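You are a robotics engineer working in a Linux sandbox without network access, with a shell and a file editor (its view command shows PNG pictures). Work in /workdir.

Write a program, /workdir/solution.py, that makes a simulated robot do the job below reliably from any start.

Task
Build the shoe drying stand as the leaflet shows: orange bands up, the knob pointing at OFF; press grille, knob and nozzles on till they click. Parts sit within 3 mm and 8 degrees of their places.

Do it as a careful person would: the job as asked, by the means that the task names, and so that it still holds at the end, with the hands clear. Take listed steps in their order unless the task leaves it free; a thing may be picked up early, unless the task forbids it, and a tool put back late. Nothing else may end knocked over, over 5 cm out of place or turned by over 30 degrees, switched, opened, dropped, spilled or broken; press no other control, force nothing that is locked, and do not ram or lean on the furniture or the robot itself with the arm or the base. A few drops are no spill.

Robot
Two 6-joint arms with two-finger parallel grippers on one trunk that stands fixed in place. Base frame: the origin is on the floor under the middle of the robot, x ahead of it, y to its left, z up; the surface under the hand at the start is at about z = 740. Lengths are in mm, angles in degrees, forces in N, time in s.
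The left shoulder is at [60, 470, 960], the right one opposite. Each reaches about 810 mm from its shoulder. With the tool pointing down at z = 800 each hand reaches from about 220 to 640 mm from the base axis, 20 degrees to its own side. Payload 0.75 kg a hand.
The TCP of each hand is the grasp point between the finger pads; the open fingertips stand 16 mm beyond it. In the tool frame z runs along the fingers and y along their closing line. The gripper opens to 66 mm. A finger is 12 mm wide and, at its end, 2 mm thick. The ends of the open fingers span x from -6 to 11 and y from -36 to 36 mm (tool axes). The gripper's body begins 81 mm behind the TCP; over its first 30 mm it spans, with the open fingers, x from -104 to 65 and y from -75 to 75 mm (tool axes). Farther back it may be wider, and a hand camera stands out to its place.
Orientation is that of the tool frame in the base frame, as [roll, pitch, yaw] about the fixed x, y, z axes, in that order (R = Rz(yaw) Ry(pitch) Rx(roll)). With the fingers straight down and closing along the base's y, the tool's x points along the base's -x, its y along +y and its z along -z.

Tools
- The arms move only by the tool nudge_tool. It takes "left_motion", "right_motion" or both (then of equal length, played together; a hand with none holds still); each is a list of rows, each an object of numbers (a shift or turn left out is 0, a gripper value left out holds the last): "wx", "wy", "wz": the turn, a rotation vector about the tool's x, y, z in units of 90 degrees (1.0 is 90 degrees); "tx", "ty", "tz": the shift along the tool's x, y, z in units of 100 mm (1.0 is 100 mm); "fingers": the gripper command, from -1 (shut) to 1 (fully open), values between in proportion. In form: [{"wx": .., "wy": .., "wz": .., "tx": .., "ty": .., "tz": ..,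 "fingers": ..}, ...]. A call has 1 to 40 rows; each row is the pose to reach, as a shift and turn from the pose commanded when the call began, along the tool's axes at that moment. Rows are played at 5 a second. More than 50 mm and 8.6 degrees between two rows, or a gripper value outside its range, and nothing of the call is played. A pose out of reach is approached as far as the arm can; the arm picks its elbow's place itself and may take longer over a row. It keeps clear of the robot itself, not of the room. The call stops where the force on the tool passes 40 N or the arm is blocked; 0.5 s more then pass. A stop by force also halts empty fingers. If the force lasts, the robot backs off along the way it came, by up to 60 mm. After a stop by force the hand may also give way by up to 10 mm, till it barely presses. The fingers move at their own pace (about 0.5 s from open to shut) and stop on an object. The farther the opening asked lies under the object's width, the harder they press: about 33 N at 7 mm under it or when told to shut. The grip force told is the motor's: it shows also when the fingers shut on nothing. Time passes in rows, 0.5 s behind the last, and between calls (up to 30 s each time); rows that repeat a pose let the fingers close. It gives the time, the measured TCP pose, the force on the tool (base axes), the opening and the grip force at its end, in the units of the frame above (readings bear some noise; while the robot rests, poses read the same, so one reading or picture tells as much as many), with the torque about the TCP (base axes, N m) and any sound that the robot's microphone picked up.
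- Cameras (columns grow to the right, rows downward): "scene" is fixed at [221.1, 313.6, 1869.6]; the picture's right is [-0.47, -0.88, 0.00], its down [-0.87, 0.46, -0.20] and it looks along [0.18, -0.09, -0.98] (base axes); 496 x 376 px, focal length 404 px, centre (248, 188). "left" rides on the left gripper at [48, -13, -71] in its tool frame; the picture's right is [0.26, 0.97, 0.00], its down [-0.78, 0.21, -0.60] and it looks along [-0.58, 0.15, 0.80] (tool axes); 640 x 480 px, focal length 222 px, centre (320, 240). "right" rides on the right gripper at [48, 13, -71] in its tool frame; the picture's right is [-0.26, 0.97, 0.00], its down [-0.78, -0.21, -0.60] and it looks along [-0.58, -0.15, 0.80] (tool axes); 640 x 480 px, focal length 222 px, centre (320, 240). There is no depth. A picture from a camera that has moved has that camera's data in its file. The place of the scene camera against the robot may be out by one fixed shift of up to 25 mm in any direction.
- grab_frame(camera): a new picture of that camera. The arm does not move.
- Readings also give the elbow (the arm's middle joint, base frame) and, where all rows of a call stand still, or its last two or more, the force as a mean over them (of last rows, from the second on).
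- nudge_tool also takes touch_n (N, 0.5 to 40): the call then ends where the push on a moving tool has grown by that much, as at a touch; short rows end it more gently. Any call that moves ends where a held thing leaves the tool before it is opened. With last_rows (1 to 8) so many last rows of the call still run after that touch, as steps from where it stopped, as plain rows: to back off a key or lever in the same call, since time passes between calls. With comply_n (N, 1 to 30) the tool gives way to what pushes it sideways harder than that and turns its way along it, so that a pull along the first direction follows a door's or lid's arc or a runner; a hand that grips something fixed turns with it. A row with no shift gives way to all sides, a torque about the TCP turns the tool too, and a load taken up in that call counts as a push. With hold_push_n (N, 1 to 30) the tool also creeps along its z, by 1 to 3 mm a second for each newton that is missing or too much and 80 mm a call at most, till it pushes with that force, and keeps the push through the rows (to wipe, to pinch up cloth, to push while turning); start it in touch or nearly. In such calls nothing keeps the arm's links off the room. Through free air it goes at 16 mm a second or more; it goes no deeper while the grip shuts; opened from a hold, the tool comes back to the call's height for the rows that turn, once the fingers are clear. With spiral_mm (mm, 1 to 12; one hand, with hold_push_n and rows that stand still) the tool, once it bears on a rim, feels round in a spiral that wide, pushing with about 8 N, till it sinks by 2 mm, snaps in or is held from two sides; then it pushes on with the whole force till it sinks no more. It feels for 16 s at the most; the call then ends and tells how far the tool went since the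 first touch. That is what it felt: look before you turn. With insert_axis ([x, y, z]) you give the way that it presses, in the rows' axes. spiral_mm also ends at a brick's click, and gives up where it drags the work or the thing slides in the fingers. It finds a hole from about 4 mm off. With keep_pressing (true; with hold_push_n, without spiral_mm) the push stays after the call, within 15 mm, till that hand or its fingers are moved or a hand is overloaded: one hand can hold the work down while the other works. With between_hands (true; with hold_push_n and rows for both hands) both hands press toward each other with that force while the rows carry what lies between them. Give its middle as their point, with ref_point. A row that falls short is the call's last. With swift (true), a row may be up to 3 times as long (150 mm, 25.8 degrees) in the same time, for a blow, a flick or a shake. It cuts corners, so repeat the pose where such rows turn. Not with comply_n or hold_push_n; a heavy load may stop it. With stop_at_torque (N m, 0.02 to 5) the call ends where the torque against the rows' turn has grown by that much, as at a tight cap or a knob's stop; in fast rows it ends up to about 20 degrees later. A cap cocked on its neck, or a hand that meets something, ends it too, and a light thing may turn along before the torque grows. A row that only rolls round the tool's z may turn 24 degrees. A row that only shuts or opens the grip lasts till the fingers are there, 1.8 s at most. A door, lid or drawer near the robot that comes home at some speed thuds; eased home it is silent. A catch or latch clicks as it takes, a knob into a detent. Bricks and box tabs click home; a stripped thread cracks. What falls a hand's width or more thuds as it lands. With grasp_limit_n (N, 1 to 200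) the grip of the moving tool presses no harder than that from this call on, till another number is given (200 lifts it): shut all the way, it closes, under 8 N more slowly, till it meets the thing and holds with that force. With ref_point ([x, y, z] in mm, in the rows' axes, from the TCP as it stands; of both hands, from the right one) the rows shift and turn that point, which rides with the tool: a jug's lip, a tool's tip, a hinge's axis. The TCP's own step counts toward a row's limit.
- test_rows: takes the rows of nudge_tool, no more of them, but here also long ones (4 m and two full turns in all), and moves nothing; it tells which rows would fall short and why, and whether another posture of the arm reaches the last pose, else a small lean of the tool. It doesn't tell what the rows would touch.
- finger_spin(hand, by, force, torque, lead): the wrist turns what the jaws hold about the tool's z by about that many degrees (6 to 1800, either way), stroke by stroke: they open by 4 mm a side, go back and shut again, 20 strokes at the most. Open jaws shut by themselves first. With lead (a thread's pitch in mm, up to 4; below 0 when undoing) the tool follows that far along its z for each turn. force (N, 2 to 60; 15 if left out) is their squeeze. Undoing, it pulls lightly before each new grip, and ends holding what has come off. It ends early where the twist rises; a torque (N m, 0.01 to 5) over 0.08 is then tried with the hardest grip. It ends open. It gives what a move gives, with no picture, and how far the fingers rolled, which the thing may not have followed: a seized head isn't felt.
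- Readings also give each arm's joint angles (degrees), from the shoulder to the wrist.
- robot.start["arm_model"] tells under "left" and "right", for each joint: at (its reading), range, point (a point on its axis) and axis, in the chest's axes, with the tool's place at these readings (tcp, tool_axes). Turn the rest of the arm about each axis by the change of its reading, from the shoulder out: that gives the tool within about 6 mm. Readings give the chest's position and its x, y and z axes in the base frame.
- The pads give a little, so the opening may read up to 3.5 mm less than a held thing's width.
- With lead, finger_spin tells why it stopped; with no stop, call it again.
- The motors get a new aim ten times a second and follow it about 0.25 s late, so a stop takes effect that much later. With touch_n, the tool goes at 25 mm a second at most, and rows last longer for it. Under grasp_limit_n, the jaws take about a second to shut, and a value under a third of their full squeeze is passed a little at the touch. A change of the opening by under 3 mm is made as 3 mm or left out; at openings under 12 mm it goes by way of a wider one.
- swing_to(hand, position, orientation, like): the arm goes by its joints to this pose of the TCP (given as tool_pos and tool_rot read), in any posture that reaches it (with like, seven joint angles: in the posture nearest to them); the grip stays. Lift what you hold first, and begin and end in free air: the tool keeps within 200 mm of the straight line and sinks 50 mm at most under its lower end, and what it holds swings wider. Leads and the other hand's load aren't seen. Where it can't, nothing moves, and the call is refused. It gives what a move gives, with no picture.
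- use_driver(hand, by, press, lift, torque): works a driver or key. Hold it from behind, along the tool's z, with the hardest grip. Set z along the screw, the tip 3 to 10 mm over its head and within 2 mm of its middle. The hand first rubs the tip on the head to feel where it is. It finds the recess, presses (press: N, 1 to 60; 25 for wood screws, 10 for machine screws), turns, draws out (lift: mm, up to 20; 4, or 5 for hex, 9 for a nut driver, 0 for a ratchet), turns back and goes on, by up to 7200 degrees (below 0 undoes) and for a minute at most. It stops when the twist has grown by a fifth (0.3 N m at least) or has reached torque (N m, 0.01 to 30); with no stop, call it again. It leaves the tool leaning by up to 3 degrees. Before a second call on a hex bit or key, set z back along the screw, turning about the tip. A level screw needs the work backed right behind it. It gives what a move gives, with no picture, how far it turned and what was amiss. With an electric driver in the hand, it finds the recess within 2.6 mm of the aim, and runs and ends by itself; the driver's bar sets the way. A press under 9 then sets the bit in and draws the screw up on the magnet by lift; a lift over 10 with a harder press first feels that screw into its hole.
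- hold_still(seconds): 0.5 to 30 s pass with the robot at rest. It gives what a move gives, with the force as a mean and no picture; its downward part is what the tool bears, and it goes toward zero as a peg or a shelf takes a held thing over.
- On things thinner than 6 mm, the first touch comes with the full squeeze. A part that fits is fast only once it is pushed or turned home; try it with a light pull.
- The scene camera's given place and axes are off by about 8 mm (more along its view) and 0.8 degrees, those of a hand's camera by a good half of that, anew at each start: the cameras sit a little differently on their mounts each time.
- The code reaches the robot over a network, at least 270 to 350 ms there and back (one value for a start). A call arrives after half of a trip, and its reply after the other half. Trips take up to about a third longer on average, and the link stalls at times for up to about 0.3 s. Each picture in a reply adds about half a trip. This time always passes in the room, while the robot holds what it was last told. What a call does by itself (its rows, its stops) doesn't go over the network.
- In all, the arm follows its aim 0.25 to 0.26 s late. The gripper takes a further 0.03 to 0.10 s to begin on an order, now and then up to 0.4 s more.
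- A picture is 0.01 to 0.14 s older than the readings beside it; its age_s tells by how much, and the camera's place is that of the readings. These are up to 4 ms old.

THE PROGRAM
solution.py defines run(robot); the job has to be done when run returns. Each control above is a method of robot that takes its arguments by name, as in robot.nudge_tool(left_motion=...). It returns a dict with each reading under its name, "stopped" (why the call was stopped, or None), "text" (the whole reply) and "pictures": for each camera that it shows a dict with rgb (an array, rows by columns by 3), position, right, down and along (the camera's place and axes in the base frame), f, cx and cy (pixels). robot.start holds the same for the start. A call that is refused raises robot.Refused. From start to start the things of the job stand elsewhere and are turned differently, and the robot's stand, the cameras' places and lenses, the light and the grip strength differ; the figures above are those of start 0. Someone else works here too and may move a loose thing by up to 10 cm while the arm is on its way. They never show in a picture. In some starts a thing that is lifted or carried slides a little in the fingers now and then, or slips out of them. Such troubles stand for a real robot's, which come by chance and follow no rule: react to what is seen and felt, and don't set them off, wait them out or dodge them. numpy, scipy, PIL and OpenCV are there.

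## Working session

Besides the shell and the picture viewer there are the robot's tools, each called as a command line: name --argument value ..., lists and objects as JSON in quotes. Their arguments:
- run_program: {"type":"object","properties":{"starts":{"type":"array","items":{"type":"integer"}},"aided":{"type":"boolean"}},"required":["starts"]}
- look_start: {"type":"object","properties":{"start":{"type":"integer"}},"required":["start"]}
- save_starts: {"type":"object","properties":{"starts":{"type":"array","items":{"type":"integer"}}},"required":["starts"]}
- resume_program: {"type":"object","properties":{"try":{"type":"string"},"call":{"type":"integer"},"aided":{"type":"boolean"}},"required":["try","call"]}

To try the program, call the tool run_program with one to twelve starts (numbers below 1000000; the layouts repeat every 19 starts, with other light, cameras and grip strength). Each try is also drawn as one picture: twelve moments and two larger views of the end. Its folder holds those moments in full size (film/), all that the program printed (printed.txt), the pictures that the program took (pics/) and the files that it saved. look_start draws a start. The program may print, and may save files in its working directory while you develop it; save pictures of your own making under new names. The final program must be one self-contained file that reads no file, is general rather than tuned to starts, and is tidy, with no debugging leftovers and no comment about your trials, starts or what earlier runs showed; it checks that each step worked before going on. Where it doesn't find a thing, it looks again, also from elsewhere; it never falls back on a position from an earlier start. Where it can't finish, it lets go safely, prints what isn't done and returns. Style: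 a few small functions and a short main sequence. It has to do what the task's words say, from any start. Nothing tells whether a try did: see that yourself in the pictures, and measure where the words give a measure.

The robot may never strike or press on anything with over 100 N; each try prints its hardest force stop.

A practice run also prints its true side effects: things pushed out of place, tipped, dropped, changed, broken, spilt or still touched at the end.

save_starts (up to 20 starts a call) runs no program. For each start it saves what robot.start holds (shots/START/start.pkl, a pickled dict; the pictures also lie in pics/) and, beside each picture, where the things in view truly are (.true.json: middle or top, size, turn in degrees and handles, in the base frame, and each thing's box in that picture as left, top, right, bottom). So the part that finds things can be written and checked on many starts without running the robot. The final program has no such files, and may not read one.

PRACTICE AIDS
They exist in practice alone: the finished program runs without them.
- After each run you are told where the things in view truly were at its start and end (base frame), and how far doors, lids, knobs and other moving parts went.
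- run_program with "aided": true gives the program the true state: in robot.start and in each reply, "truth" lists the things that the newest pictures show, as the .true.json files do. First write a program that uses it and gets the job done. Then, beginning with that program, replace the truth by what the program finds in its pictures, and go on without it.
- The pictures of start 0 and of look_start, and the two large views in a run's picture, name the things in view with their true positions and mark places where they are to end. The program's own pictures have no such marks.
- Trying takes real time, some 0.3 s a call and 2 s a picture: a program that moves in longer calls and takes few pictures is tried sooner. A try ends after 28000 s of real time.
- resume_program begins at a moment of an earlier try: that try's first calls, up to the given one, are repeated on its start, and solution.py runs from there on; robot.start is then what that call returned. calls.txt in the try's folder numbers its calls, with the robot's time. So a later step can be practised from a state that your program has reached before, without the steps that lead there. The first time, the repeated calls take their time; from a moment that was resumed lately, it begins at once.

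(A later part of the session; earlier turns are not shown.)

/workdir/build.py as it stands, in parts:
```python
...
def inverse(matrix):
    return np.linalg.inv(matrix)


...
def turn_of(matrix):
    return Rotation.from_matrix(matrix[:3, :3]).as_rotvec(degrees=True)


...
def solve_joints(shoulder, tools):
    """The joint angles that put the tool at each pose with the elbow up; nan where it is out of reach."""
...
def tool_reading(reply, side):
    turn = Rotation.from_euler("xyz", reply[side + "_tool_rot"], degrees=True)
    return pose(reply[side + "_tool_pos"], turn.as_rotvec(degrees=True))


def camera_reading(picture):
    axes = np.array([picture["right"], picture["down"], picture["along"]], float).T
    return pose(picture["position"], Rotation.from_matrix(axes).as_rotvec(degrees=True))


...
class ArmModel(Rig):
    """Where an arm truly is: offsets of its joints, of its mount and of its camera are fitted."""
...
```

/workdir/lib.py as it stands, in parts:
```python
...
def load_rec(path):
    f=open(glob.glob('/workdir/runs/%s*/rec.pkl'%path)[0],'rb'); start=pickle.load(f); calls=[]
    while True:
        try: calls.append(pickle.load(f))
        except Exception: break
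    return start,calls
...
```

```bash
cd /workdir && python - <<'EOF'
import sys; sys.argv=['']; sys.path.insert(0,'/workdir')
from t14 import *
np.set_printoptions(precision=3)
for run in ('012_start0','012_start1'):
    start,calls=load_rec(run); m=ArmModel(start,'left'); last=None; D=[];E=[]
    for n,kw,r in calls:
        if n=='grab_frame' and kw['camera']=='left':
            b=inverse(tool_reading(last,'left'))@camera_reading(r['pictures']['left']); D.append(np.r_[b[:3,3],turn_of(b@inverse(m.bracket))])
        elif 'left_tool_pos' in r:
            last=r; a=np.array(r['left_joint angles']); qa=np.array([-a[0],a[1],a[3],-a[4],a[5],a[6]]); E.append((solve_joints(m.shoulder,tool_reading(r,'left'))-qa))
    D=np.array(D); print(run,m.bracket[:3,3],D.mean(0),D.std(0)); print(D[:12]); print(np.array(E)[:40:8])
    # right arm at rest
    print(np.array([np.r_[r['right_tool_pos'],r['right_tool_rot'],r['right_joint angles'],r['chest position']] for n,kw,r in calls[2:14] if 'right_tool_pos' in r]))
print(start['pictures']['left']['right'],calls[3][2]['text'],calls[3][2]['taken'])
EOF
```

```text
012_start0 [ 47.971 -13.08  -71.136] [ 48.112 -12.692 -71.205  -0.15   -0.031  -0.094] [0.415 0.255 0.446 0.105 0.109 0.073]
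[[ 47.184 -12.499 -71.199  -0.036  -0.098  -0.122]
 [ 47.72  -12.802 -70.781  -0.041  -0.177  -0.223]
 [ 47.729 -12.436 -71.073  -0.153  -0.178  -0.112]
 [ 48.304 -12.855 -70.116  -0.074   0.109   0.012]
 [ 48.025 -12.509 -71.045  -0.212  -0.199   0.048]
 [ 48.257 -12.643 -71.67   -0.224  -0.2    -0.096]
 [ 47.583 -12.772 -71.129  -0.096  -0.143  -0.121]
 [ 47.721 -12.562 -71.288  -0.229  -0.177  -0.072]
 [ 47.855 -12.317 -71.316  -0.107  -0.232  -0.036]
 [ 48.082 -13.117 -71.27   -0.076   0.03   -0.025]
 [ 47.896 -12.588 -71.599  -0.16   -0.097  -0.029]
 [ 48.165 -12.863 -71.975   0.004  -0.028  -0.109]]
[[  -0.027   -0.103    0.128    0.083    0.02   -78.73 ]
 [   0.075   -0.052    0.178   -0.133   -0.1    230.245]
 [   0.023   -0.065    0.119    0.005   -0.046 -120.796]
 [  -0.003   -0.102    0.101   -0.035    0.047  221.621]
 [  -0.016   -0.194    0.16     0.043   -0.127    7.586]]
[[ 329.8 -469.4 1054.7 -180.    -1.1 -180.     0.1  -16.1    0.   108.1    0.    89.2    0.1    0.    -0.2  960.1]
 [ 329.9 -469.4 1054.9 -180.    -1.1 -180.     0.1  -16.2    0.   108.1    0.    89.2    0.1    0.    -0.2  960.1]
 [ 329.8 -469.4 1054.9 -180.    -1.1 -180.     0.1  -16.2    0.   108.1    0.    89.2    0.1    0.    -0.2  960.1]
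 [ 329.8 -469.5 1054.9 -180.    -1.  -180.     0.1  -16.2    0.   108.1    0.    89.2    0.1    0.    -0.2  960.1]
 [ 329.6 -469.5 1055.  -180.    -1.  -180.     0.1  -16.2    0.   108.1    0.    89.2    0.1    0.    -0.2  960.1]
 [ 329.6 -469.6 1055.1 -180.    -1.   179.9    0.1  -16.3    0.   108.1    0.    89.2    0.1    0.    -0.2  960.1]
 [ 329.5 -469.6 1055.1 -180.    -1.   179.9    0.1  -16.3    0.   108.1    0.    89.2    0.1    0.    -0.2  960.1]
 [ 329.5 -469.6 1055.2 -180.    -1.   179.9    0.1  -16.3    0.   108.1    0.    89.2    0.1   -0.1   -0.2  960.1]
 [ 329.5 -469.6 1055.2 -180.    -1.   179.9    0.1  -16.3    0.   108.2    0.    89.2    0.1   -0.2   -0.3  960.1]
 [ 329.5 -469.6 1055.2 -180.    -1.   179.9    0.1  -16.3    0.   108.2    0.    89.2    0.1    0.    -0.2  960.1]]
012_start1 [ 47.746 -13.454 -71.181] [ 47.972 -12.686 -71.167   0.023  -0.102  -0.008] [0.48  0.29  0.35  0.052 0.053 0.054]
[[ 48.073 -12.7   -71.087   0.002  -0.219  -0.024]
 [ 48.276 -12.967 -70.923  -0.     -0.122   0.005]
 [ 47.894 -12.331 -70.891   0.031  -0.127  -0.05 ]
 [ 47.882 -12.572 -71.357   0.067  -0.101   0.017]
 [ 48.01  -12.22  -71.44    0.042  -0.131  -0.039]
 [ 47.825 -12.452 -71.477   0.012  -0.181   0.016]
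 [ 47.828 -12.266 -71.496   0.004  -0.177  -0.025]
 [ 47.623 -12.645 -71.634   0.007  -0.163  -0.038]
 [ 47.904 -12.323 -71.242   0.013  -0.189  -0.007]
 [ 48.031 -12.541 -71.341   0.086  -0.112  -0.008]
 [ 48.07  -12.627 -71.439   0.039  -0.157  -0.043]
 [ 47.954 -12.149 -71.449   0.052  -0.2    -0.047]]
[[   0.063   -0.165    0.138    0.017   -0.012 -106.636]
 [  -0.052   -0.082    0.067    0.052    0.161 -123.509]
 [   0.025   -0.029   -0.004   -0.075    0.159  196.206]
 [  -0.018   -0.09     0.115   -0.066    0.086  196.762]
 [   0.012   -0.101    0.015   -0.079    0.162  193.732]]
[[ 330.2 -469.2 1054.8 -179.9   -1.1 -180.     0.2  -16.1    0.   108.    -0.1   89.2    0.2   -0.1   -0.   959.8]
 [ 330.1 -469.2 1054.8 -179.9   -1.1 -180.     0.2  -16.1    0.   108.1   -0.1   89.2    0.2   -0.1   -0.   959.8]
 [ 329.9 -469.3 1054.8 -179.9   -1.1 -180.     0.2  -16.1    0.   108.1   -0.1   89.2    0.2   -0.1   -0.   959.8]
 [ 329.8 -469.3 1054.9 -179.9   -1.1 -180.     0.2  -16.2    0.   108.1   -0.1   89.2    0.2   -0.1   -0.   959.8]
 [ 329.8 -469.3 1054.9 -179.9   -1.1 -180.     0.2  -16.2    0.   108.1   -0.1   89.2    0.2   -0.1   -0.   959.8]
 [ 329.1 -469.5 1055.1 -179.9   -1.   180.     0.2  -16.2    0.   108.1   -0.1   89.2    0.2   -0.1   -0.   959.8]
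 [ 329.1 -469.5 1055.1 -179.9   -1.   180.     0.2  -16.3    0.   108.1   -0.1   89.2    0.2   -0.1   -0.   959.8]
 [ 329.  -469.5 1055.2 -179.9   -1.   180.     0.2  -16.3    0.   108.1   -0.1   89.2    0.2   -0.1   -0.   959.8]
 [ 329.  -469.5 1055.3 -179.9   -1.   180.     0.2  -16.3    0.   108.1   -0.1   89.2    0.2   -0.1   -0.   959.8]
 [ 329.  -469.6 1055.3 -179.9   -1.   180.     0.2  -16.3    0.   108.1   -0.1   89.2    0.2   -0.2   -0.1  959.8]]Traceback (most recent call last):
  File "<stdin>", line 14, in <module>
KeyError: 'taken'
```

```bash
cd /workdir && ls -la . src dev && wc -l src/*.py && cat mk.sh
```

```text
.:
total 320
drwxr-xr-x 11 agent agent  4096 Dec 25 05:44 .
drwxr-xr-x 22 root  root   4096 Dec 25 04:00 ..
drwxr-xr-x  2 agent agent  4096 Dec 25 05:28 __pycache__
-rw-r--r--  1 agent agent  2333 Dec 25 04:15 ba.py
-rw-r--r--  1 agent agent  4569 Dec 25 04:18 ba2.py
-rw-r--r--  1 agent agent  4378 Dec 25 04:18 ba3.py
-rw-r--r--  1 agent agent 50225 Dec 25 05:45 build.py
-rw-r--r--  1 agent agent   485 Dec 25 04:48 cal0.pkl
-rw-r--r--  1 agent agent   799 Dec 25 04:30 cal15.pkl
drwxr-xr-x  2 agent agent  4096 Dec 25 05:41 dev
-rw-r--r--  1 agent agent  1232 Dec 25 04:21 fr.py
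-rw-r--r--  1 agent agent   762 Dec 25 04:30 fv.py
-rw-r--r--  1 agent agent   767 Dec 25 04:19 geom.pkl
-rw-r--r--  1 agent agent  2245 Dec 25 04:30 gripview.py
-rw-r--r--  1 agent agent  1333 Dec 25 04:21 kin.py
-rw-r--r--  1 agent agent  1957 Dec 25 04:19 km.py
-rw-r--r--  1 agent agent  2329 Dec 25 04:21 km2.py
-rw-r--r--  1 agent agent  4310 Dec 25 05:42 lib.py
-rw-r--r--  1 agent agent    91 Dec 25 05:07 mk.sh
-rw-r--r--  1 agent agent   936 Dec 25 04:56 mkworld.py
-rw-r--r--  1 agent agent   428 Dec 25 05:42 o1.txt
-rw-r--r--  1 agent agent   717 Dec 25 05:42 o2.txt
-rw-r--r--  1 agent agent  2179 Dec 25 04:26 ortho.py
-rw-r--r--  1 agent agent   946 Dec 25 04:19 ov.py
drwxr-xr-x  2 agent agent  4096 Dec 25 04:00 pics
drwxr-xr-x 33 agent agent  4096 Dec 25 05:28 runs
drwxr-xr-x 21 agent agent  4096 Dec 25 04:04 shots
-rw-r--r--  1 agent agent 52620 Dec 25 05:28 solution.py
drwxr-xr-x  2 agent agent  4096 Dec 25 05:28 src
drwxr-xr-x  3 agent agent  4096 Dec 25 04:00 start0
-rw-r--r--  1 agent agent  1358 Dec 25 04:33 survey_test.py
-rw-r--r--  1 agent agent   645 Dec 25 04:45 t1.py
-rw-r--r--  1 agent agent   932 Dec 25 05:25 t10.py
-rw-r--r--  1 agent agent   367 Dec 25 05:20 t11.py
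-rw-r--r--  1 agent agent   906 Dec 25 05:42 t12.py
-rw-r--r--  1 agent agent   446 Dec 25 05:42 t13.py
-rw-r--r--  1 agent agent  1584 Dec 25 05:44 t14.py
-rw-r--r--  1 agent agent   420 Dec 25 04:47 t2.py
-rw-r--r--  1 agent agent  1148 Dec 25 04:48 t3.py
-rw-r--r--  1 agent agent  2023 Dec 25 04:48 t4.py
-rw-r--r--  1 agent agent  2908 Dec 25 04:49 t5.py
-rw-r--r--  1 agent agent  1223 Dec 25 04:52 t6.py
-rw-r--r--  1 agent agent   999 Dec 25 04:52 t7.py
-rw-r--r--  1 agent agent  2378 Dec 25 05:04 t8.py
-rw-r--r--  1 agent agent  1347 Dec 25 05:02 t9.py
-rw-r--r--  1 agent agent   835 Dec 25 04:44 t_align.py
-rw-r--r--  1 agent agent   706 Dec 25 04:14 tools.py
-rw-r--r--  1 agent agent  8461 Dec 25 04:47 truecal.pkl
drwxr-xr-x  2 agent agent  4096 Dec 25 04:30 v
drwxr-xr-x  2 agent agent  4096 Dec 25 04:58 worlds

dev:
total 32
drwxr-xr-x  2 agent agent 4096 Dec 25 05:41 .
drwxr-xr-x 11 agent agent 4096 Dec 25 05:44 ..
-rw-r--r--  1 agent agent 4651 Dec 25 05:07 e1.py
-rw-r--r--  1 agent agent 1795 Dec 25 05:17 e2.py
-rw-r--r--  1 agent agent 1731 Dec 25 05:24 e3.py
-rw-r--r--  1 agent agent  423 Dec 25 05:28 e4.py
-rw-r--r--  1 agent agent 1977 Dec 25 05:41 head.py

src:
total 76
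drwxr-xr-x  2 agent agent 4096 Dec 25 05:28 .
drwxr-xr-x 11 agent agent 4096 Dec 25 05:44 ..
-rw-r--r--  1 agent agent 6656 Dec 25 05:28 a_arm.py
-rw-r--r--  1 agent agent 5365 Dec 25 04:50 b_things.py
-rw-r--r--  1 agent agent 9295 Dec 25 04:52 c_views.py
-rw-r--r--  1 agent agent 6783 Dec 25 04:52 d_find.py
-rw-r--r--  1 agent agent 4463 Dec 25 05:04 e_reach.py
-rw-r--r--  1 agent agent 5843 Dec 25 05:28 f_hand.py
-rw-r--r--  1 agent agent 4308 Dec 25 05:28 g_plan.py
-rw-r--r--  1 agent agent 7512 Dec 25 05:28 h_bench.py
  180 src/a_arm.py
  104 src/b_things.py
  176 src/c_views.py
  127 src/d_find.py
   80 src/e_reach.py
  123 src/f_hand.py
   80 src/g_plan.py
  152 src/h_bench.py
 1022 total
cd /workdir; cat src/*.py dev/head.py "$1" > solution.py; python -m py_compile solution.py
```

```bash
cd /workdir && cat src/a_arm.py src/b_things.py
```

```text
"""Builds the shoe drying stand.

The arms first look the table over and calibrate themselves on what they see. Then each part is
picked, measured in the hand, led onto its seat, pressed home and checked in a new picture.
Lengths are in mm; poses are 4 x 4 matrices in the robot's base frame.
"""
import math
from functools import cached_property, lru_cache
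from itertools import product
from typing import NamedTuple
from weakref import WeakSet

import cv2
import numpy as np
from scipy import ndimage
from scipy.optimize import linear_sum_assignment
from scipy.spatial import ConvexHull
from scipy.spatial.transform import Rotation

TABLE = 740.0
UP = np.array([0.0, 0.0, 1.0])


class Trouble(Exception):
    """A step did not work out."""


# ---------------------------------------------------------------- poses

def pose(place=(0, 0, 0), turn=(0, 0, 0)):
    """The pose at a place, turned by a rotation vector in degrees."""
    matrix = np.eye(4)
    matrix[:3, :3] = cv2.Rodrigues(np.radians(np.array(turn, float)))[0]
    matrix[:3, 3] = place
    return matrix


def spin(degrees):
    return pose(turn=(0, 0, degrees))


def inverse(matrix):
    return np.linalg.inv(matrix)


def carry(matrix, points):
    return points @ matrix[:3, :3].T + matrix[:3, 3]


def turn_of(matrix):
    return Rotation.from_matrix(matrix[:3, :3]).as_rotvec(degrees=True)


def shifted(matrix, shift):
    return pose(shift) @ matrix


def nudged(matrix, step):
    """The pose turned about its own origin by step[:3] and shifted by step[3:], in base axes."""
    return pose(matrix[:3, 3] + step[3:], step[:3]) @ shifted(matrix, -matrix[:3, 3])


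def twists(axes, origin):
    """The motions of turns about the axes through origin (per degree) and of shifts along them."""
    turns = np.radians(np.c_[axes.T, np.cross(origin, axes.T)])
    return np.r_[turns, np.c_[np.zeros((3, 3)), axes.T]]


def angle(first, second):
    return math.degrees(math.atan2(np.linalg.norm(np.cross(first, second)), first @ second))


def pointing(heading, lean, roll=0):
    """A tool that points down, but for a lean toward the heading."""
    return spin(heading) @ pose(turn=(0, 180 - lean, 0)) @ spin(roll)


# ---------------------------------------------------------------- arm model

JOINT_AXES = np.eye(3)[[2, 1, 1, 0, 1, 0]]
LINKS = np.array([[0, 0, 0], [60, 0, 300], [0, 0, 0], [300, 0, 0], [0, 0, 0], [200, 0, 0]], float)
UPPER_ARM, FOREARM, HAND = math.hypot(60, 300), 300.0, 200.0
ELBOW_ZERO = np.array([0, 0, -90, 0, 0, 0])
FLANGE = pose(turn=(0, 90, 0))


def chain(shoulder, joints):
    """The frame of each joint, and last the tool's pose."""
    frames = [shoulder]
    for axis, link, degrees in zip(JOINT_AXES, LINKS, joints + ELBOW_ZERO):
        frames.append(frames[-1] @ pose(turn=axis * degrees) @ pose(link))
    return frames[:-1] + [frames[-1] @ FLANGE]


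def solve_joints(shoulder, tools):
    """The joint angles that put the tool at each pose with the elbow up; nan where it is out of reach."""
    local = inverse(shoulder) @ tools
    x, y, z = np.moveaxis(local[..., :3, 3] - HAND * local[..., :3, 2], -1, 0)
    span = np.sqrt(x * x + y * y + z * z)
    span = np.where((span > 100) & (span < UPPER_ARM + FOREARM), span, np.nan)
    rise, heading = np.arcsin(z / span), np.arctan2(y, x)
    upper = rise + np.arccos((UPPER_ARM ** 2 + span ** 2 - FOREARM ** 2) / (2 * UPPER_ARM * span))
    fore = np.arccos((FOREARM ** 2 + span ** 2 - UPPER_ARM ** 2) / (2 * FOREARM * span)) - rise
    along = np.stack([np.cos(heading) * np.cos(fore), np.sin(heading) * np.cos(fore), -np.sin(fore)], -1)
    across = np.stack([-np.sin(heading), np.cos(heading), 0 * heading], -1)
    wrist = np.stack([along, across, np.cross(along, across)], -2) @ local[..., :3, :3] @ FLANGE[:3, :3].T
    lift = np.pi / 2 - upper - math.atan2(60, 300)
    return np.degrees(np.stack([heading, lift, fore + np.pi / 2 - lift, np.arctan2(wrist[..., 1, 0], -wrist[..., 2, 0]),
                                np.arccos(np.clip(wrist[..., 0, 0], -1, 1)),
                                np.arctan2(wrist[..., 0, 1], wrist[..., 0, 2])], -1))


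def tool_reading(reply, side):
    turn = Rotation.from_euler("xyz", reply[side + "_tool_rot"], degrees=True)
    return pose(reply[side + "_tool_pos"], turn.as_rotvec(degrees=True))


def camera_reading(picture):
    axes = np.array([picture["right"], picture["down"], picture["along"]], float).T
    return pose(picture["position"], Rotation.from_matrix(axes).as_rotvec(degrees=True))


class Rig:
    """What carries a camera. Its errors, about as large as its spread, are fitted to the pictures."""

    def __init__(self):
        self.error, self.views = np.zeros(len(self.spread)), WeakSet()

    def correct(self, step):
        self.error = self.error + step
        for view in self.views:
            view.refresh()


class SceneCamera(Rig):
    spread = np.array([1, 1, 1, 20, 20, 20.0])

    def camera(self, reading):
        return nudged(reading, self.error)

    def motions(self, reading):
        return twists(np.eye(3), self.camera(reading)[:3, 3])


class ArmModel(Rig):
    """Where an arm truly is: offsets of its joints, of its mount and of its camera are fitted."""
    spread = np.array([1, 1, 1, 4, 4, 4, 0.4, 0.4, 0.1, 5, 5, 1, 0.4, 0.4, 0.4, 5, 5, 5])

    def __init__(self, start, side):
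        super().__init__()
        self.shoulder = pose(np.add(start["chest position"], start["arm_model"][side]["point"][1]))
        self.bracket = inverse(tool_reading(start, side)) @ camera_reading(start["pictures"][side])

    @property
    def mount(self):
        return nudged(self.shoulder, self.error[6:12])

    @property
    def lens(self):
        """The camera's true pose in the tool frame."""
        return nudged(self.bracket, self.error[12:])

    def frames(self, joints):
        return chain(self.mount, joints + self.error[:6])

    def joints_for(self, tools):
        """The joint readings at which the tool truly has these poses."""
        return solve_joints(self.mount, tools) - self.error[:6]

    def frames_at(self, reading):
        return self.frames(solve_joints(self.shoulder, reading @ inverse(self.bracket)))

    def camera(self, reading):
        return self.frames_at(reading)[-1] @ self.lens

    def motions(self, reading):
        *frames, tool = self.frames_at(reading)
        axes = np.array([frame[:3, :3] @ axis for frame, axis in zip(frames, JOINT_AXES)])
        joints = np.radians(np.c_[axes, np.cross([frame[:3, 3] for frame in frames], axes)])
        return np.r_[joints, twists(np.eye(3), self.mount[:3, 3]), twists(tool[:3, :3], (tool @ self.lens)[:3, 3])]

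# ---------------------------------------------------------------- things

# The edge of a patch is where this mix of red, green and blue drops.
CONTRAST = {"blue": (-1, 0, 1), "not blue": (1, 0, -1), "orange": (1, 0, -1), "yellow": (0.5, 0.5, -1),
            "red": (1, -1, 0), "not red": (0, 0.5, 0.5), "white": (0.6, 0.5, -0.1), "dark": (-0.3, -0.4, -0.3)}


def lathe(profile, middle=(0, 0), corners=32):
    """Points on the rings of a turned shape; the profile holds (radius, height) pairs."""
    around = np.linspace(0, 2 * np.pi, corners, endpoint=False)
    return np.array([(middle[0] + r * math.cos(a), middle[1] + r * math.sin(a), z)
                     for r, z in profile for a in around])


def block(*sections):
    """Points on the edges of a shape with oblong sections (x from, x to, y from, y to, z)."""
    return np.array([point for x0, x1, y0, y1, z in sections for t in np.linspace(0, 1, 2 + int((x1 - x0) / 40))
                     for point in ((x0 + t * (x1 - x0), y0, z), (x0 + t * (x1 - x0), y1, z))], float)


def faces(points):
    return np.unique(ConvexHull(points).equations.round(3), axis=0)


class Kind:
    """A shape: convex patches of one colour each, and the convex solids that it fills."""

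    def __init__(self, name, patches, solids, opaque=True):
        self.name, self.patches, self.opaque, self.colour = name, patches, opaque, patches[0][1]
        self.solids = [faces(points) for points in solids]
        self.corners = np.concatenate(solids)
        self.radius = np.hypot(*self.corners[:, :2].T).max()
        self.height = self.corners[:, 2].max()
        self.middle = np.array([0, 0, self.height / 2])
        self.size = np.linalg.norm(self.corners - self.middle, axis=1).max()


def turned(name, colour, profile, *details, opaque=True):
    return Kind(name, [(lathe(profile), colour), *details], [lathe(profile, corners=16)], opaque)


def tube(name, height):
    band, bore = lathe([(16.3, height - 24.5), (16.3, height - 17)]), lathe([(12.8, height)])
    return turned(name, "dark", [(15.6, 0), (15.6, height)], (band, "orange"), (bore, "dark"))


FILTER = turned("filter", "yellow", [(17, 0), (18, 1), (18, 18), (17, 19)])
GRILLE = turned("grille", "dark", [(26, 0), (26, 22.3), (24.5, 23.8)])
KNOB = turned("knob", "red", [(13.6, 0), (13, 17.5), (12, 18.5)], (block((1.5, 13.5, -1.4, 1.4, 18.7)), "not red"))
CUP = turned("drip cup", "blue", [(24.5, 0), (28.2, 15)], (lathe([(13, 2)]), "not blue"), opaque=False)
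SHORT_TUBE, LONG_TUBE = tube("short tube", 85), tube("long tube", 130)
CEDAR = turned("cedar insert", "orange", [(10.5, 0), (11.9, 1.5), (11.9, 28.5), (10.5, 30)])
NOZZLE = turned("nozzle", "white", [(20.4, 0), (20.6, 34), (18, 44), (14.1, 52), (6.5, 57), (3, 58)])

DECK, SPIGOT_TOP = 45.5, 76.5
SPIGOTS, WELL, SHAFT = [(x, 32) for x in (-132, -44, 44, 132)], (-88, -40), (88, -40)
BOX = block((-162, 162, -67, 67, 0), (-170, 170, -75, 75, 8), (-170, 170, -75, 75, 41), (-165, 165, -70, 70, DECK))
POSTS = [lathe([(12.3, DECK), (12.3, SPIGOT_TOP)], middle, 20) for middle in SPIGOTS]
STAND = Kind("base", [(BOX, "white"), (lathe([(18.5, 54)], WELL), "dark"), *((post, "dark") for post in POSTS)],
             [BOX, *POSTS, lathe([(22.3, DECK), (22.3, 54)], WELL, 12), lathe([(3, DECK), (3, 59)], SHAFT, 4)])
EASEL = block((-210, 210, 0, 190, 0), (-210, 210, 74, 170, 129), (-210, 210, 148, 150, 258))
LEAFLET = Kind("leaflet", [(EASEL, "white")], [EASEL])


class Thing:
    def __init__(self, kind, where):
        self.kind = kind
        self.put(where)

    def put(self, where, spread=(0, 0, 20, 20, 20, 0), anchor=None):
        """Sets the pose, and how far a fit may turn and shift it about the anchor."""
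        self.anchor = pose(carry(where, self.kind.middle)) if anchor is None else anchor
        self.local = inverse(self.anchor) @ where
        self.pose, self.spread, self.error = where, np.maximum(spread, 1e-3), np.zeros(6)

    def correct(self, step):
        self.error = self.error + step
        self.pose = self.anchor @ pose(self.error[3:], self.error[:3]) @ self.local

    def motions(self):
        return twists(self.anchor[:3, :3], carry(self.anchor, self.error[3:]))

    @property
    def middle(self):
        return carry(self.pose, self.kind.middle)

    def distance(self, points):
        """How far the points lie outside the thing, at the least."""
        local = (points - self.pose[:3, 3]) @ self.pose[:3, :3]
        return np.min([(local @ solid[:, :3].T + solid[:, 3]).max(-1) for solid in self.kind.solids], axis=0)

    def hides(self, points, eye):
        """Whether the thing lies between each point and the eye."""
        rays, hidden = eye - points, np.zeros(len(points), bool)
        near = np.linalg.norm(np.cross(rays, self.middle - eye), axis=1) < self.kind.size * np.linalg.norm(rays, axis=1)
        if self.kind.opaque and near.any():
            starts, rays = (points[near] - self.pose[:3, 3]) @ self.pose[:3, :3], rays[near] @ self.pose[:3, :3]
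            for solid in self.kind.solids:
                rates = rays @ solid[:, :3].T + 1e-9
                crossings = -(starts @ solid[:, :3].T + solid[:, 3] + 0.6) / rates
                enters = np.where(rates < 0, crossings, 0).max(1, initial=0)
                hidden[near] |= enters < np.where(rates > 0, crossings, 1).min(1, initial=1)
        return hidden
```

```bash
cd /workdir && cat src/c_views.py src/d_find.py
```

```text
# ---------------------------------------------------------------- pictures

FINGER = ((-5, 10, 0, 2, 16), (-11, 16, 0, 8, 0), (-17, 23, 0, 15, -20), (-25, 31, 0, 23, -50), (-22, 22, 0, 30, -72))


def fingers(gap):
    """The corners of the two fingers in the tool frame."""
    finger = block(*FINGER) + (0, gap / 2, 0)
    return finger, finger * (1, -1, 1)


class View:
    """A picture, with the true pose of its camera as the rig's model gives it."""

    def __init__(self, picture, rig, gap=None):
        self.rig, self.gap, self.reading = rig, gap, camera_reading(picture)
        self.rgb = cv2.GaussianBlur(np.array(picture["rgb"], np.float32), (0, 0), 0.6)
        self.focal, self.centre = picture["f"], np.array([picture["cx"], picture["cy"]]) - 0.5
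        self.refresh()
        rig.views.add(self)

    def refresh(self):
        self.camera = self.rig.camera(self.reading)
        self.eye = self.camera[:3, 3]
        self.clear = np.ones(self.rgb.shape[:2], np.uint8)
        if self.gap is not None:
            for finger in fingers(self.gap):
                pixels, depth = self.project(carry(self.camera @ inverse(self.rig.lens), finger))
                cv2.fillConvexPoly(self.clear, cv2.convexHull(pixels[depth > 3].astype(np.int32)), 0)
            self.clear = cv2.erode(self.clear, np.ones((9, 9)))

    def project(self, points):
        """The pixels and depths of points."""
        local = (points - self.eye) @ self.camera[:3, :3]
        return local[..., :2] / np.maximum(local[..., 2:], 1) * self.focal + self.centre, local[..., 2]

    def ground(self, pixel, height):
        """The point at this height over the table that a pixel shows."""
        ray = self.camera[:3, :3] @ np.append((pixel - self.centre) / self.focal, 1)
        return self.eye + ray * (TABLE + height - self.eye[2]) / min(ray[2], -1e-6)

    def shows(self, points):
        pixels, depth = self.project(points)
        return (sample(self.clear, pixels, cv2.INTER_NEAREST) > 0) & (depth > 20)

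    @cached_property
    def colours(self):
        """For each colour, the mask of its pixels; white and dark are judged against the table's grey."""
        pixels = self.project(grid((300, 700), (-200, 600), 20, 0))[0]
        hue, saturation, value = cv2.split(cv2.cvtColor(self.rgb, cv2.COLOR_RGB2HSV))
        plain = sample(self.clear * (saturation < 0.3), pixels, cv2.INTER_NEAREST) > 0
        grey = np.percentile(sample(value, pixels)[plain], 45) if plain.sum() > 20 else 130
        vivid, lightness = (saturation > 0.48) & (value > 30), np.log((value + 1) / grey)
        masks = {"blue": vivid & (abs(hue - 215) < 22), "orange": vivid & (abs(hue - 22) < 10),
                 "yellow": vivid & (abs(hue - 50) < 12), "red": vivid & (abs(hue - 183) > 171),
                 "white": np.clip(0.3 + lightness, 0, 1) * (saturation < 0.3), "dark": np.clip(-0.8 * lightness, 0, 1) * ~vivid}
        return {colour: np.uint8(255 * mask * self.clear) for colour, mask in masks.items()}


def sample(image, pixels, method=cv2.INTER_LINEAR):
    values = cv2.remap(image, np.atleast_3d(pixels[None] if pixels.ndim < 3 else pixels).astype(np.float32), None, method)
    return values[0] if pixels.ndim < 3 else values


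def grid(xs, ys, step, height):
    x, y = np.meshgrid(np.arange(*xs, step), np.arange(*ys, step), indexing="ij")
    return np.dstack([x, y, np.full(x.shape, TABLE + height)])


class Sighting(NamedTuple):
    """Points of a thing, in its own frame, that a view shows at pixels; only the part along the normals counts."""
    view: View
    thing: Thing
    points: np.ndarray
    normals: np.ndarray
    pixels: np.ndarray

    def misses(self):
        return ((self.view.project(carry(self.thing.pose, self.points))[0] - self.pixels) * self.normals).sum(1)


def outline(view, where, patch):
    """Points along the outline of a convex patch, with its outward normals in the picture."""
    pixels, depth = view.project(carry(where, patch))
    patch, pixels = patch[depth > 15], pixels[depth > 15]
    if len(patch) < 4:
        return np.zeros((0, 3)), np.zeros((0, 2))
    first = cv2.convexHull(pixels.astype(np.float32), returnPoints=False)[:, 0]
    second = np.roll(first, -1)
    sides = pixels[second] - pixels[first]
    lengths = np.linalg.norm(sides, axis=1) + 1e-6
    ends = np.cumsum(np.clip(lengths, 1, 100))
    count = np.arange(1.5, ends[-1], 3)
    side = np.searchsorted(ends, count)
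    share = ((ends[side] - count) / np.clip(lengths[side], 1, 100))[:, None]
    return patch[first[side]] * share + patch[second[side]] * (1 - share), (sides[:, ::-1] * (1, -1) / lengths[:, None])[side]


def edges(view, thing, others):
    """The thing's edges that the view should show: points, normals and colour mixes; None if there are none."""
    pixel, depth = view.project(thing.middle)
    if depth < -thing.kind.size or (abs(pixel - view.centre) - view.centre).max() * depth > 2 * view.focal * thing.kind.size:
        return None
    outlines = [outline(view, thing.pose, patch) for patch, _ in thing.kind.patches]
    points, normals = map(np.concatenate, zip(*outlines))
    if len(points) < 5:
        return None
    mixes = np.repeat([CONTRAST[colour] for _, colour in thing.kind.patches], [len(o[0]) for o in outlines], axis=0)
    world = carry(thing.pose, points)
    seen = view.shows(world)
    for other in {thing, *others}:
        seen[seen] = ~other.hides(world[seen], view.eye)
    return (points[seen], normals[seen], mixes[seen]) if seen.sum() >= 5 else None


def sight(view, thing, reach, others):
    """Looks for the thing's edges within reach pixels of where they should be."""
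    if not (expected := edges(view, thing, others)):
        return None
    points, normals, mixes = expected
    pixels, steps = view.project(carry(thing.pose, points))[0], np.arange(-reach - 1.5, reach + 1.6, 0.5)
    lines = pixels[:, None] + normals[:, None] * steps[:, None]
    levels = np.einsum("ijk,ik->ij", sample(view.rgb, lines), mixes)
    drops = (levels[:, :-4] - levels[:, 4:]) * sample(view.clear, lines, cv2.INTER_NEAREST).min(1, keepdims=True)
    steps = steps[3:-3]
    best = np.argmax(drops[:, 1:-1] * np.exp(-0.5 * (steps / reach) ** 2), axis=1)
    before, drop, after = (drops[np.arange(len(best)), best + i] for i in range(3))
    offsets = steps[best] + 0.25 * (before - after) / np.minimum(before - 2 * drop + after, -1e-6)
    found = (drop > 8) & (drop >= before) & (drop >= after)
    return Sighting(view, thing, points[found], normals[found], (pixels + normals * offsets[:, None])[found])


def support(views, thing, others=(), shifts=np.zeros(3), span=1.2):
    """How well the views bear out the thing's edges, up to 1; with several shifts, for each of them."""
    shifts, total, count = np.reshape(shifts, (-1, 1, 3)), 0, 20
    for view in views:
        if expected := edges(view, thing, others):
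            points, normals, mixes = (part[::1 if len(shifts) == 1 else 1 + len(part) // 30] for part in expected)
            pixels = view.project(carry(thing.pose, points) + shifts)[0]
            drops = ((sample(view.rgb, pixels - span * normals) - sample(view.rgb, pixels + span * normals)) * mixes).sum(2)
            total = total + (np.clip(drops / 20, -1, 1) * sample(view.clear, pixels, cv2.INTER_NEAREST)).sum(1)
            count += len(points)
    return (total / count + np.zeros(len(shifts))).squeeze()[()]


def adjust(sightings, free, tolerance):
    """One step that brings the free things and rigs into line with the sightings."""
    ends = np.cumsum([len(item.error) for item in free])
    columns = {item: np.arange(end - len(item.error), end) for item, end in zip(free, ends)}
    prior = np.concatenate([item.spread for item in free]) ** -2.0
    system, pull = np.diag(prior), prior * np.concatenate([item.error for item in free])
    rig_motions = {view: view.rig.motions(view.reading) for view in {s.view for s in sightings} if view.rig in columns}
    for seen in sightings:
        view, misses, world = seen.view, seen.misses(), carry(seen.thing.pose, seen.points)
        pixels, depth = view.project(world)
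        outward = -((pixels - view.centre) * seen.normals).sum(1)
        slopes = np.c_[seen.normals * view.focal, outward] @ view.camera[:3, :3].T / np.maximum(depth, 15)[:, None]
        movers = [(columns[seen.thing], seen.thing.motions())] if seen.thing in columns else []
        movers += [(columns[view.rig], -rig_motions[view])] if view in rig_motions else []
        index, motions = map(np.concatenate, zip(*movers))
        rows = np.c_[np.cross(world, slopes), slopes] @ motions.T
        weights = 1 / (tolerance ** 2 + misses ** 2) / math.sqrt(1 + len(misses) / 4)
        system[np.ix_(index, index)] += rows.T @ (rows * weights[:, None])
        pull[index] += rows.T @ (weights * misses)
    step = -np.linalg.solve(system, pull)
    for item in free:
        item.correct(step[columns[item]])


def fit(views, things, reaches, others=(), rigs=()):
    """Fits the things, and the rigs if any, to the edges in the views."""
    for reach in reaches:
        sightings = [s for view in views for thing in things if (s := sight(view, thing, reach, others))]
        for _ in range(2):
            adjust(sightings, [*things, *rigs], reach / 4)

# ---------------------------------------------------------------- finding things

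AREA = (200, 900), (-480, 920)
CELL = 4


def blobs(view, kind):
    """The middles of the spots that have the colour and the size of this part."""
    for contour in cv2.findContours(view.colours[kind.colour], cv2.RETR_EXTERNAL, cv2.CHAIN_APPROX_SIMPLE)[0]:
        moments = cv2.moments(cv2.convexHull(contour))
        if moments["m00"] > 20:
            pixel = np.array([moments["m10"], moments["m01"]]) / moments["m00"]
            place = view.ground(pixel, kind.height / 2)
            whole = view.project(kind.corners - kind.middle + place)[0]
            share = moments["m00"] / (cv2.contourArea(cv2.convexHull(whole.astype(np.float32))) + 1)
            if 0.55 < share < 1.9 and angle(view.eye - place, UP) < 62:
                yield pixel


def align(views):
    """Calibrates the rigs roughly, so that the coloured parts fall on the same places from all views."""
    spots = {kind: [(view, pixel) for view in views for pixel in blobs(view, kind)] for kind in (CUP, CEDAR, FILTER, KNOB)}
    for radius in (70, 55, 45, 35, 25, 18, 12):
        sightings = []
        for kind, left in spots.items():
            while len(left) > 1:
                places = np.array([view.ground(pixel, kind.height / 2) for view, pixel in left])
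                apart = np.linalg.norm(places[:, None] - places, axis=2)
                densest = np.exp(-2 * (apart / radius) ** 2).sum(1).argmax()
                mark, group = Thing(kind, pose(places[densest] - kind.middle)), apart[densest] < radius
                nearest = {left[i][0]: left[i][1] for i in np.argsort(-apart[densest]) if group[i]}
                sightings += [Sighting(view, mark, np.tile(kind.middle, (2, 1)), np.eye(2), pixel)
                              for view, pixel in nearest.items() if len(nearest) > 1]
                left = [spot for spot, taken in zip(left, group) if not taken]
        for _ in range(2):
            adjust(sightings, list({s.thing for s in sightings} | {view.rig for view in views}), radius / 8)


def votes(views, colour, height):
    """Maps of the table: how much the views show the colour at this height, and how much they see there."""
    points = grid(*AREA, CELL, height)
    shown, seen = np.zeros((2, *points.shape[:2]), np.float32)
    for view in views:
        pixels, depth = view.project(points)
        steep = (view.eye[2] - TABLE - height) / np.linalg.norm(points - view.eye, axis=2)
        weight = sample(view.clear, pixels) * (depth > 20) * np.clip(steep - 0.25, 0, 0.5)
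        shown += weight * sample(view.colours[colour], pixels) / 255
        seen += weight
    return shown, seen


def peaks(maps, inside, around, count):
    """The places where the colour stands out most in a window against its surroundings, with the contrast."""
    means = []
    for window in (inside, around):
        shown, seen = (cv2.filter2D(image, -1, np.float32(window / window.sum())) for image in maps)
        means.append((shown + 0.01 * (means or [0])[0]) / (seen + 0.01))
    contrast = (means[0] - means[1]) * maps[1] / (maps[1] + 0.3)
    tops = np.argwhere((contrast == ndimage.maximum_filter(contrast, 7)) & (contrast > 0.02))
    tops = sorted(map(tuple, tops), key=lambda cell: -contrast[cell])[:count]
    return [(contrast[cell], np.append(np.multiply(cell, CELL) + np.array(AREA)[:, 0], TABLE)) for cell in tops]


def window(reach):
    """The offsets of the cells round a place."""
    side = np.arange(-(reach // CELL), reach // CELL + 1) * CELL
    return np.dstack(np.meshgrid(side, side, [0], indexing="ij"))


def nearest(views, point, count):
    return sorted((view for view in views if view.shows(point[None])[0]), key=lambda view: math.dist(view.eye, point))[:count]


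def find_stand(views):
    maps, guesses = votes(views, "white", DECK - 10), []
    for yaw in range(0, 180, 4):
        outside = (abs(carry(spin(-yaw), window(210)))[..., :2] - (170, 75)).max(2)
        guesses += [(contrast, yaw, place) for contrast, place in peaks(maps, outside < 0, abs(outside - 12) < 12, 1)]
    _, yaw, place = max(guesses, key=lambda guess: guess[0])
    stands = [Thing(STAND, pose(place, (0, 0, yaw + half))) for half in (0, 180)]
    for stand in stands:
        fit(views, [stand], (10, 7, 5, 3))
    return max(stands, key=lambda stand: support(views, stand, span=2))


def find_leaflet(views, stand):
    """Finds the lower edge of the leaflet, which faces the robot from behind the base."""
    (shown, seen), guesses = votes(views, "white", 2), []
    for yaw in range(-110, -69, 2):
        x, y, _ = carry(spin(-yaw), window(240)).transpose(2, 0, 1)
        inside = (abs(x) < 210) & (abs(y - 8) < 8)
        found = peaks((shown, seen), inside, (abs(x) < 235) & (abs(y) < 16) & ~inside, 6)
        guesses += [(contrast, yaw, place) for contrast, place in found if place[0] > stand.middle[0] + 60]
    _, yaw, place = max(guesses, key=lambda guess: guess[0])
    return Thing(LEAFLET, pose(place, (0, 0, yaw)))


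def resting(kind, way):
    """The pose of a part that rests on the origin in this way."""
    height = kind.radius if way == "lying" else kind.height / 2
    return pose((0, 0, height), (0, {"upright": 0, "lying": 90, "upside down": 180}[way], 0)) @ pose(-kind.middle)


def settle(views, kind, guesses, known, reach=20):
    """The thing, shifted by up to reach from one of the guessed poses, that the views bear out best."""
    shifts = window(reach).reshape(-1, 3)
    scores = np.array([support(views, Thing(kind, guess), known, shifts, 2.5) for guess in guesses])
    things = [Thing(kind, shifted(guesses[i], shifts[scores[i].argmax()])) for i in np.argsort(-scores.max(1))[:2]]
    for thing in things:
        fit(views, [thing], (4, 3, 2), known)
    return max(((support(views, thing, known), thing) for thing in things), key=lambda pair: pair[0])


def candidates(views, kind, way, known, count=40):
    """Things of this kind that the views may show, each with its support."""
    rest = resting(kind, way)
    apart = np.linalg.norm(window(kind.radius + 20), axis=2)
    middle = carry(rest, kind.middle)
    maps = votes(views, kind.colour, middle[2] if way == "lying" else kind.height - 3)
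    for _, place in peaks(maps, apart <= kind.radius, abs(apart - kind.radius - 12) < 8, count):
        near = nearest(views, place + middle, 5)
        if near and all(thing.distance(place + middle) > 5 for thing in known):
            yaws = range(0, 360, 24) if way == "lying" or kind is KNOB else [0]
            score, thing = settle(near, kind, [pose(place, (0, 0, yaw)) @ rest for yaw in yaws], known)
            if all(other.distance(thing.middle) > 0.8 * kind.radius for other in known):
                yield score, thing
```

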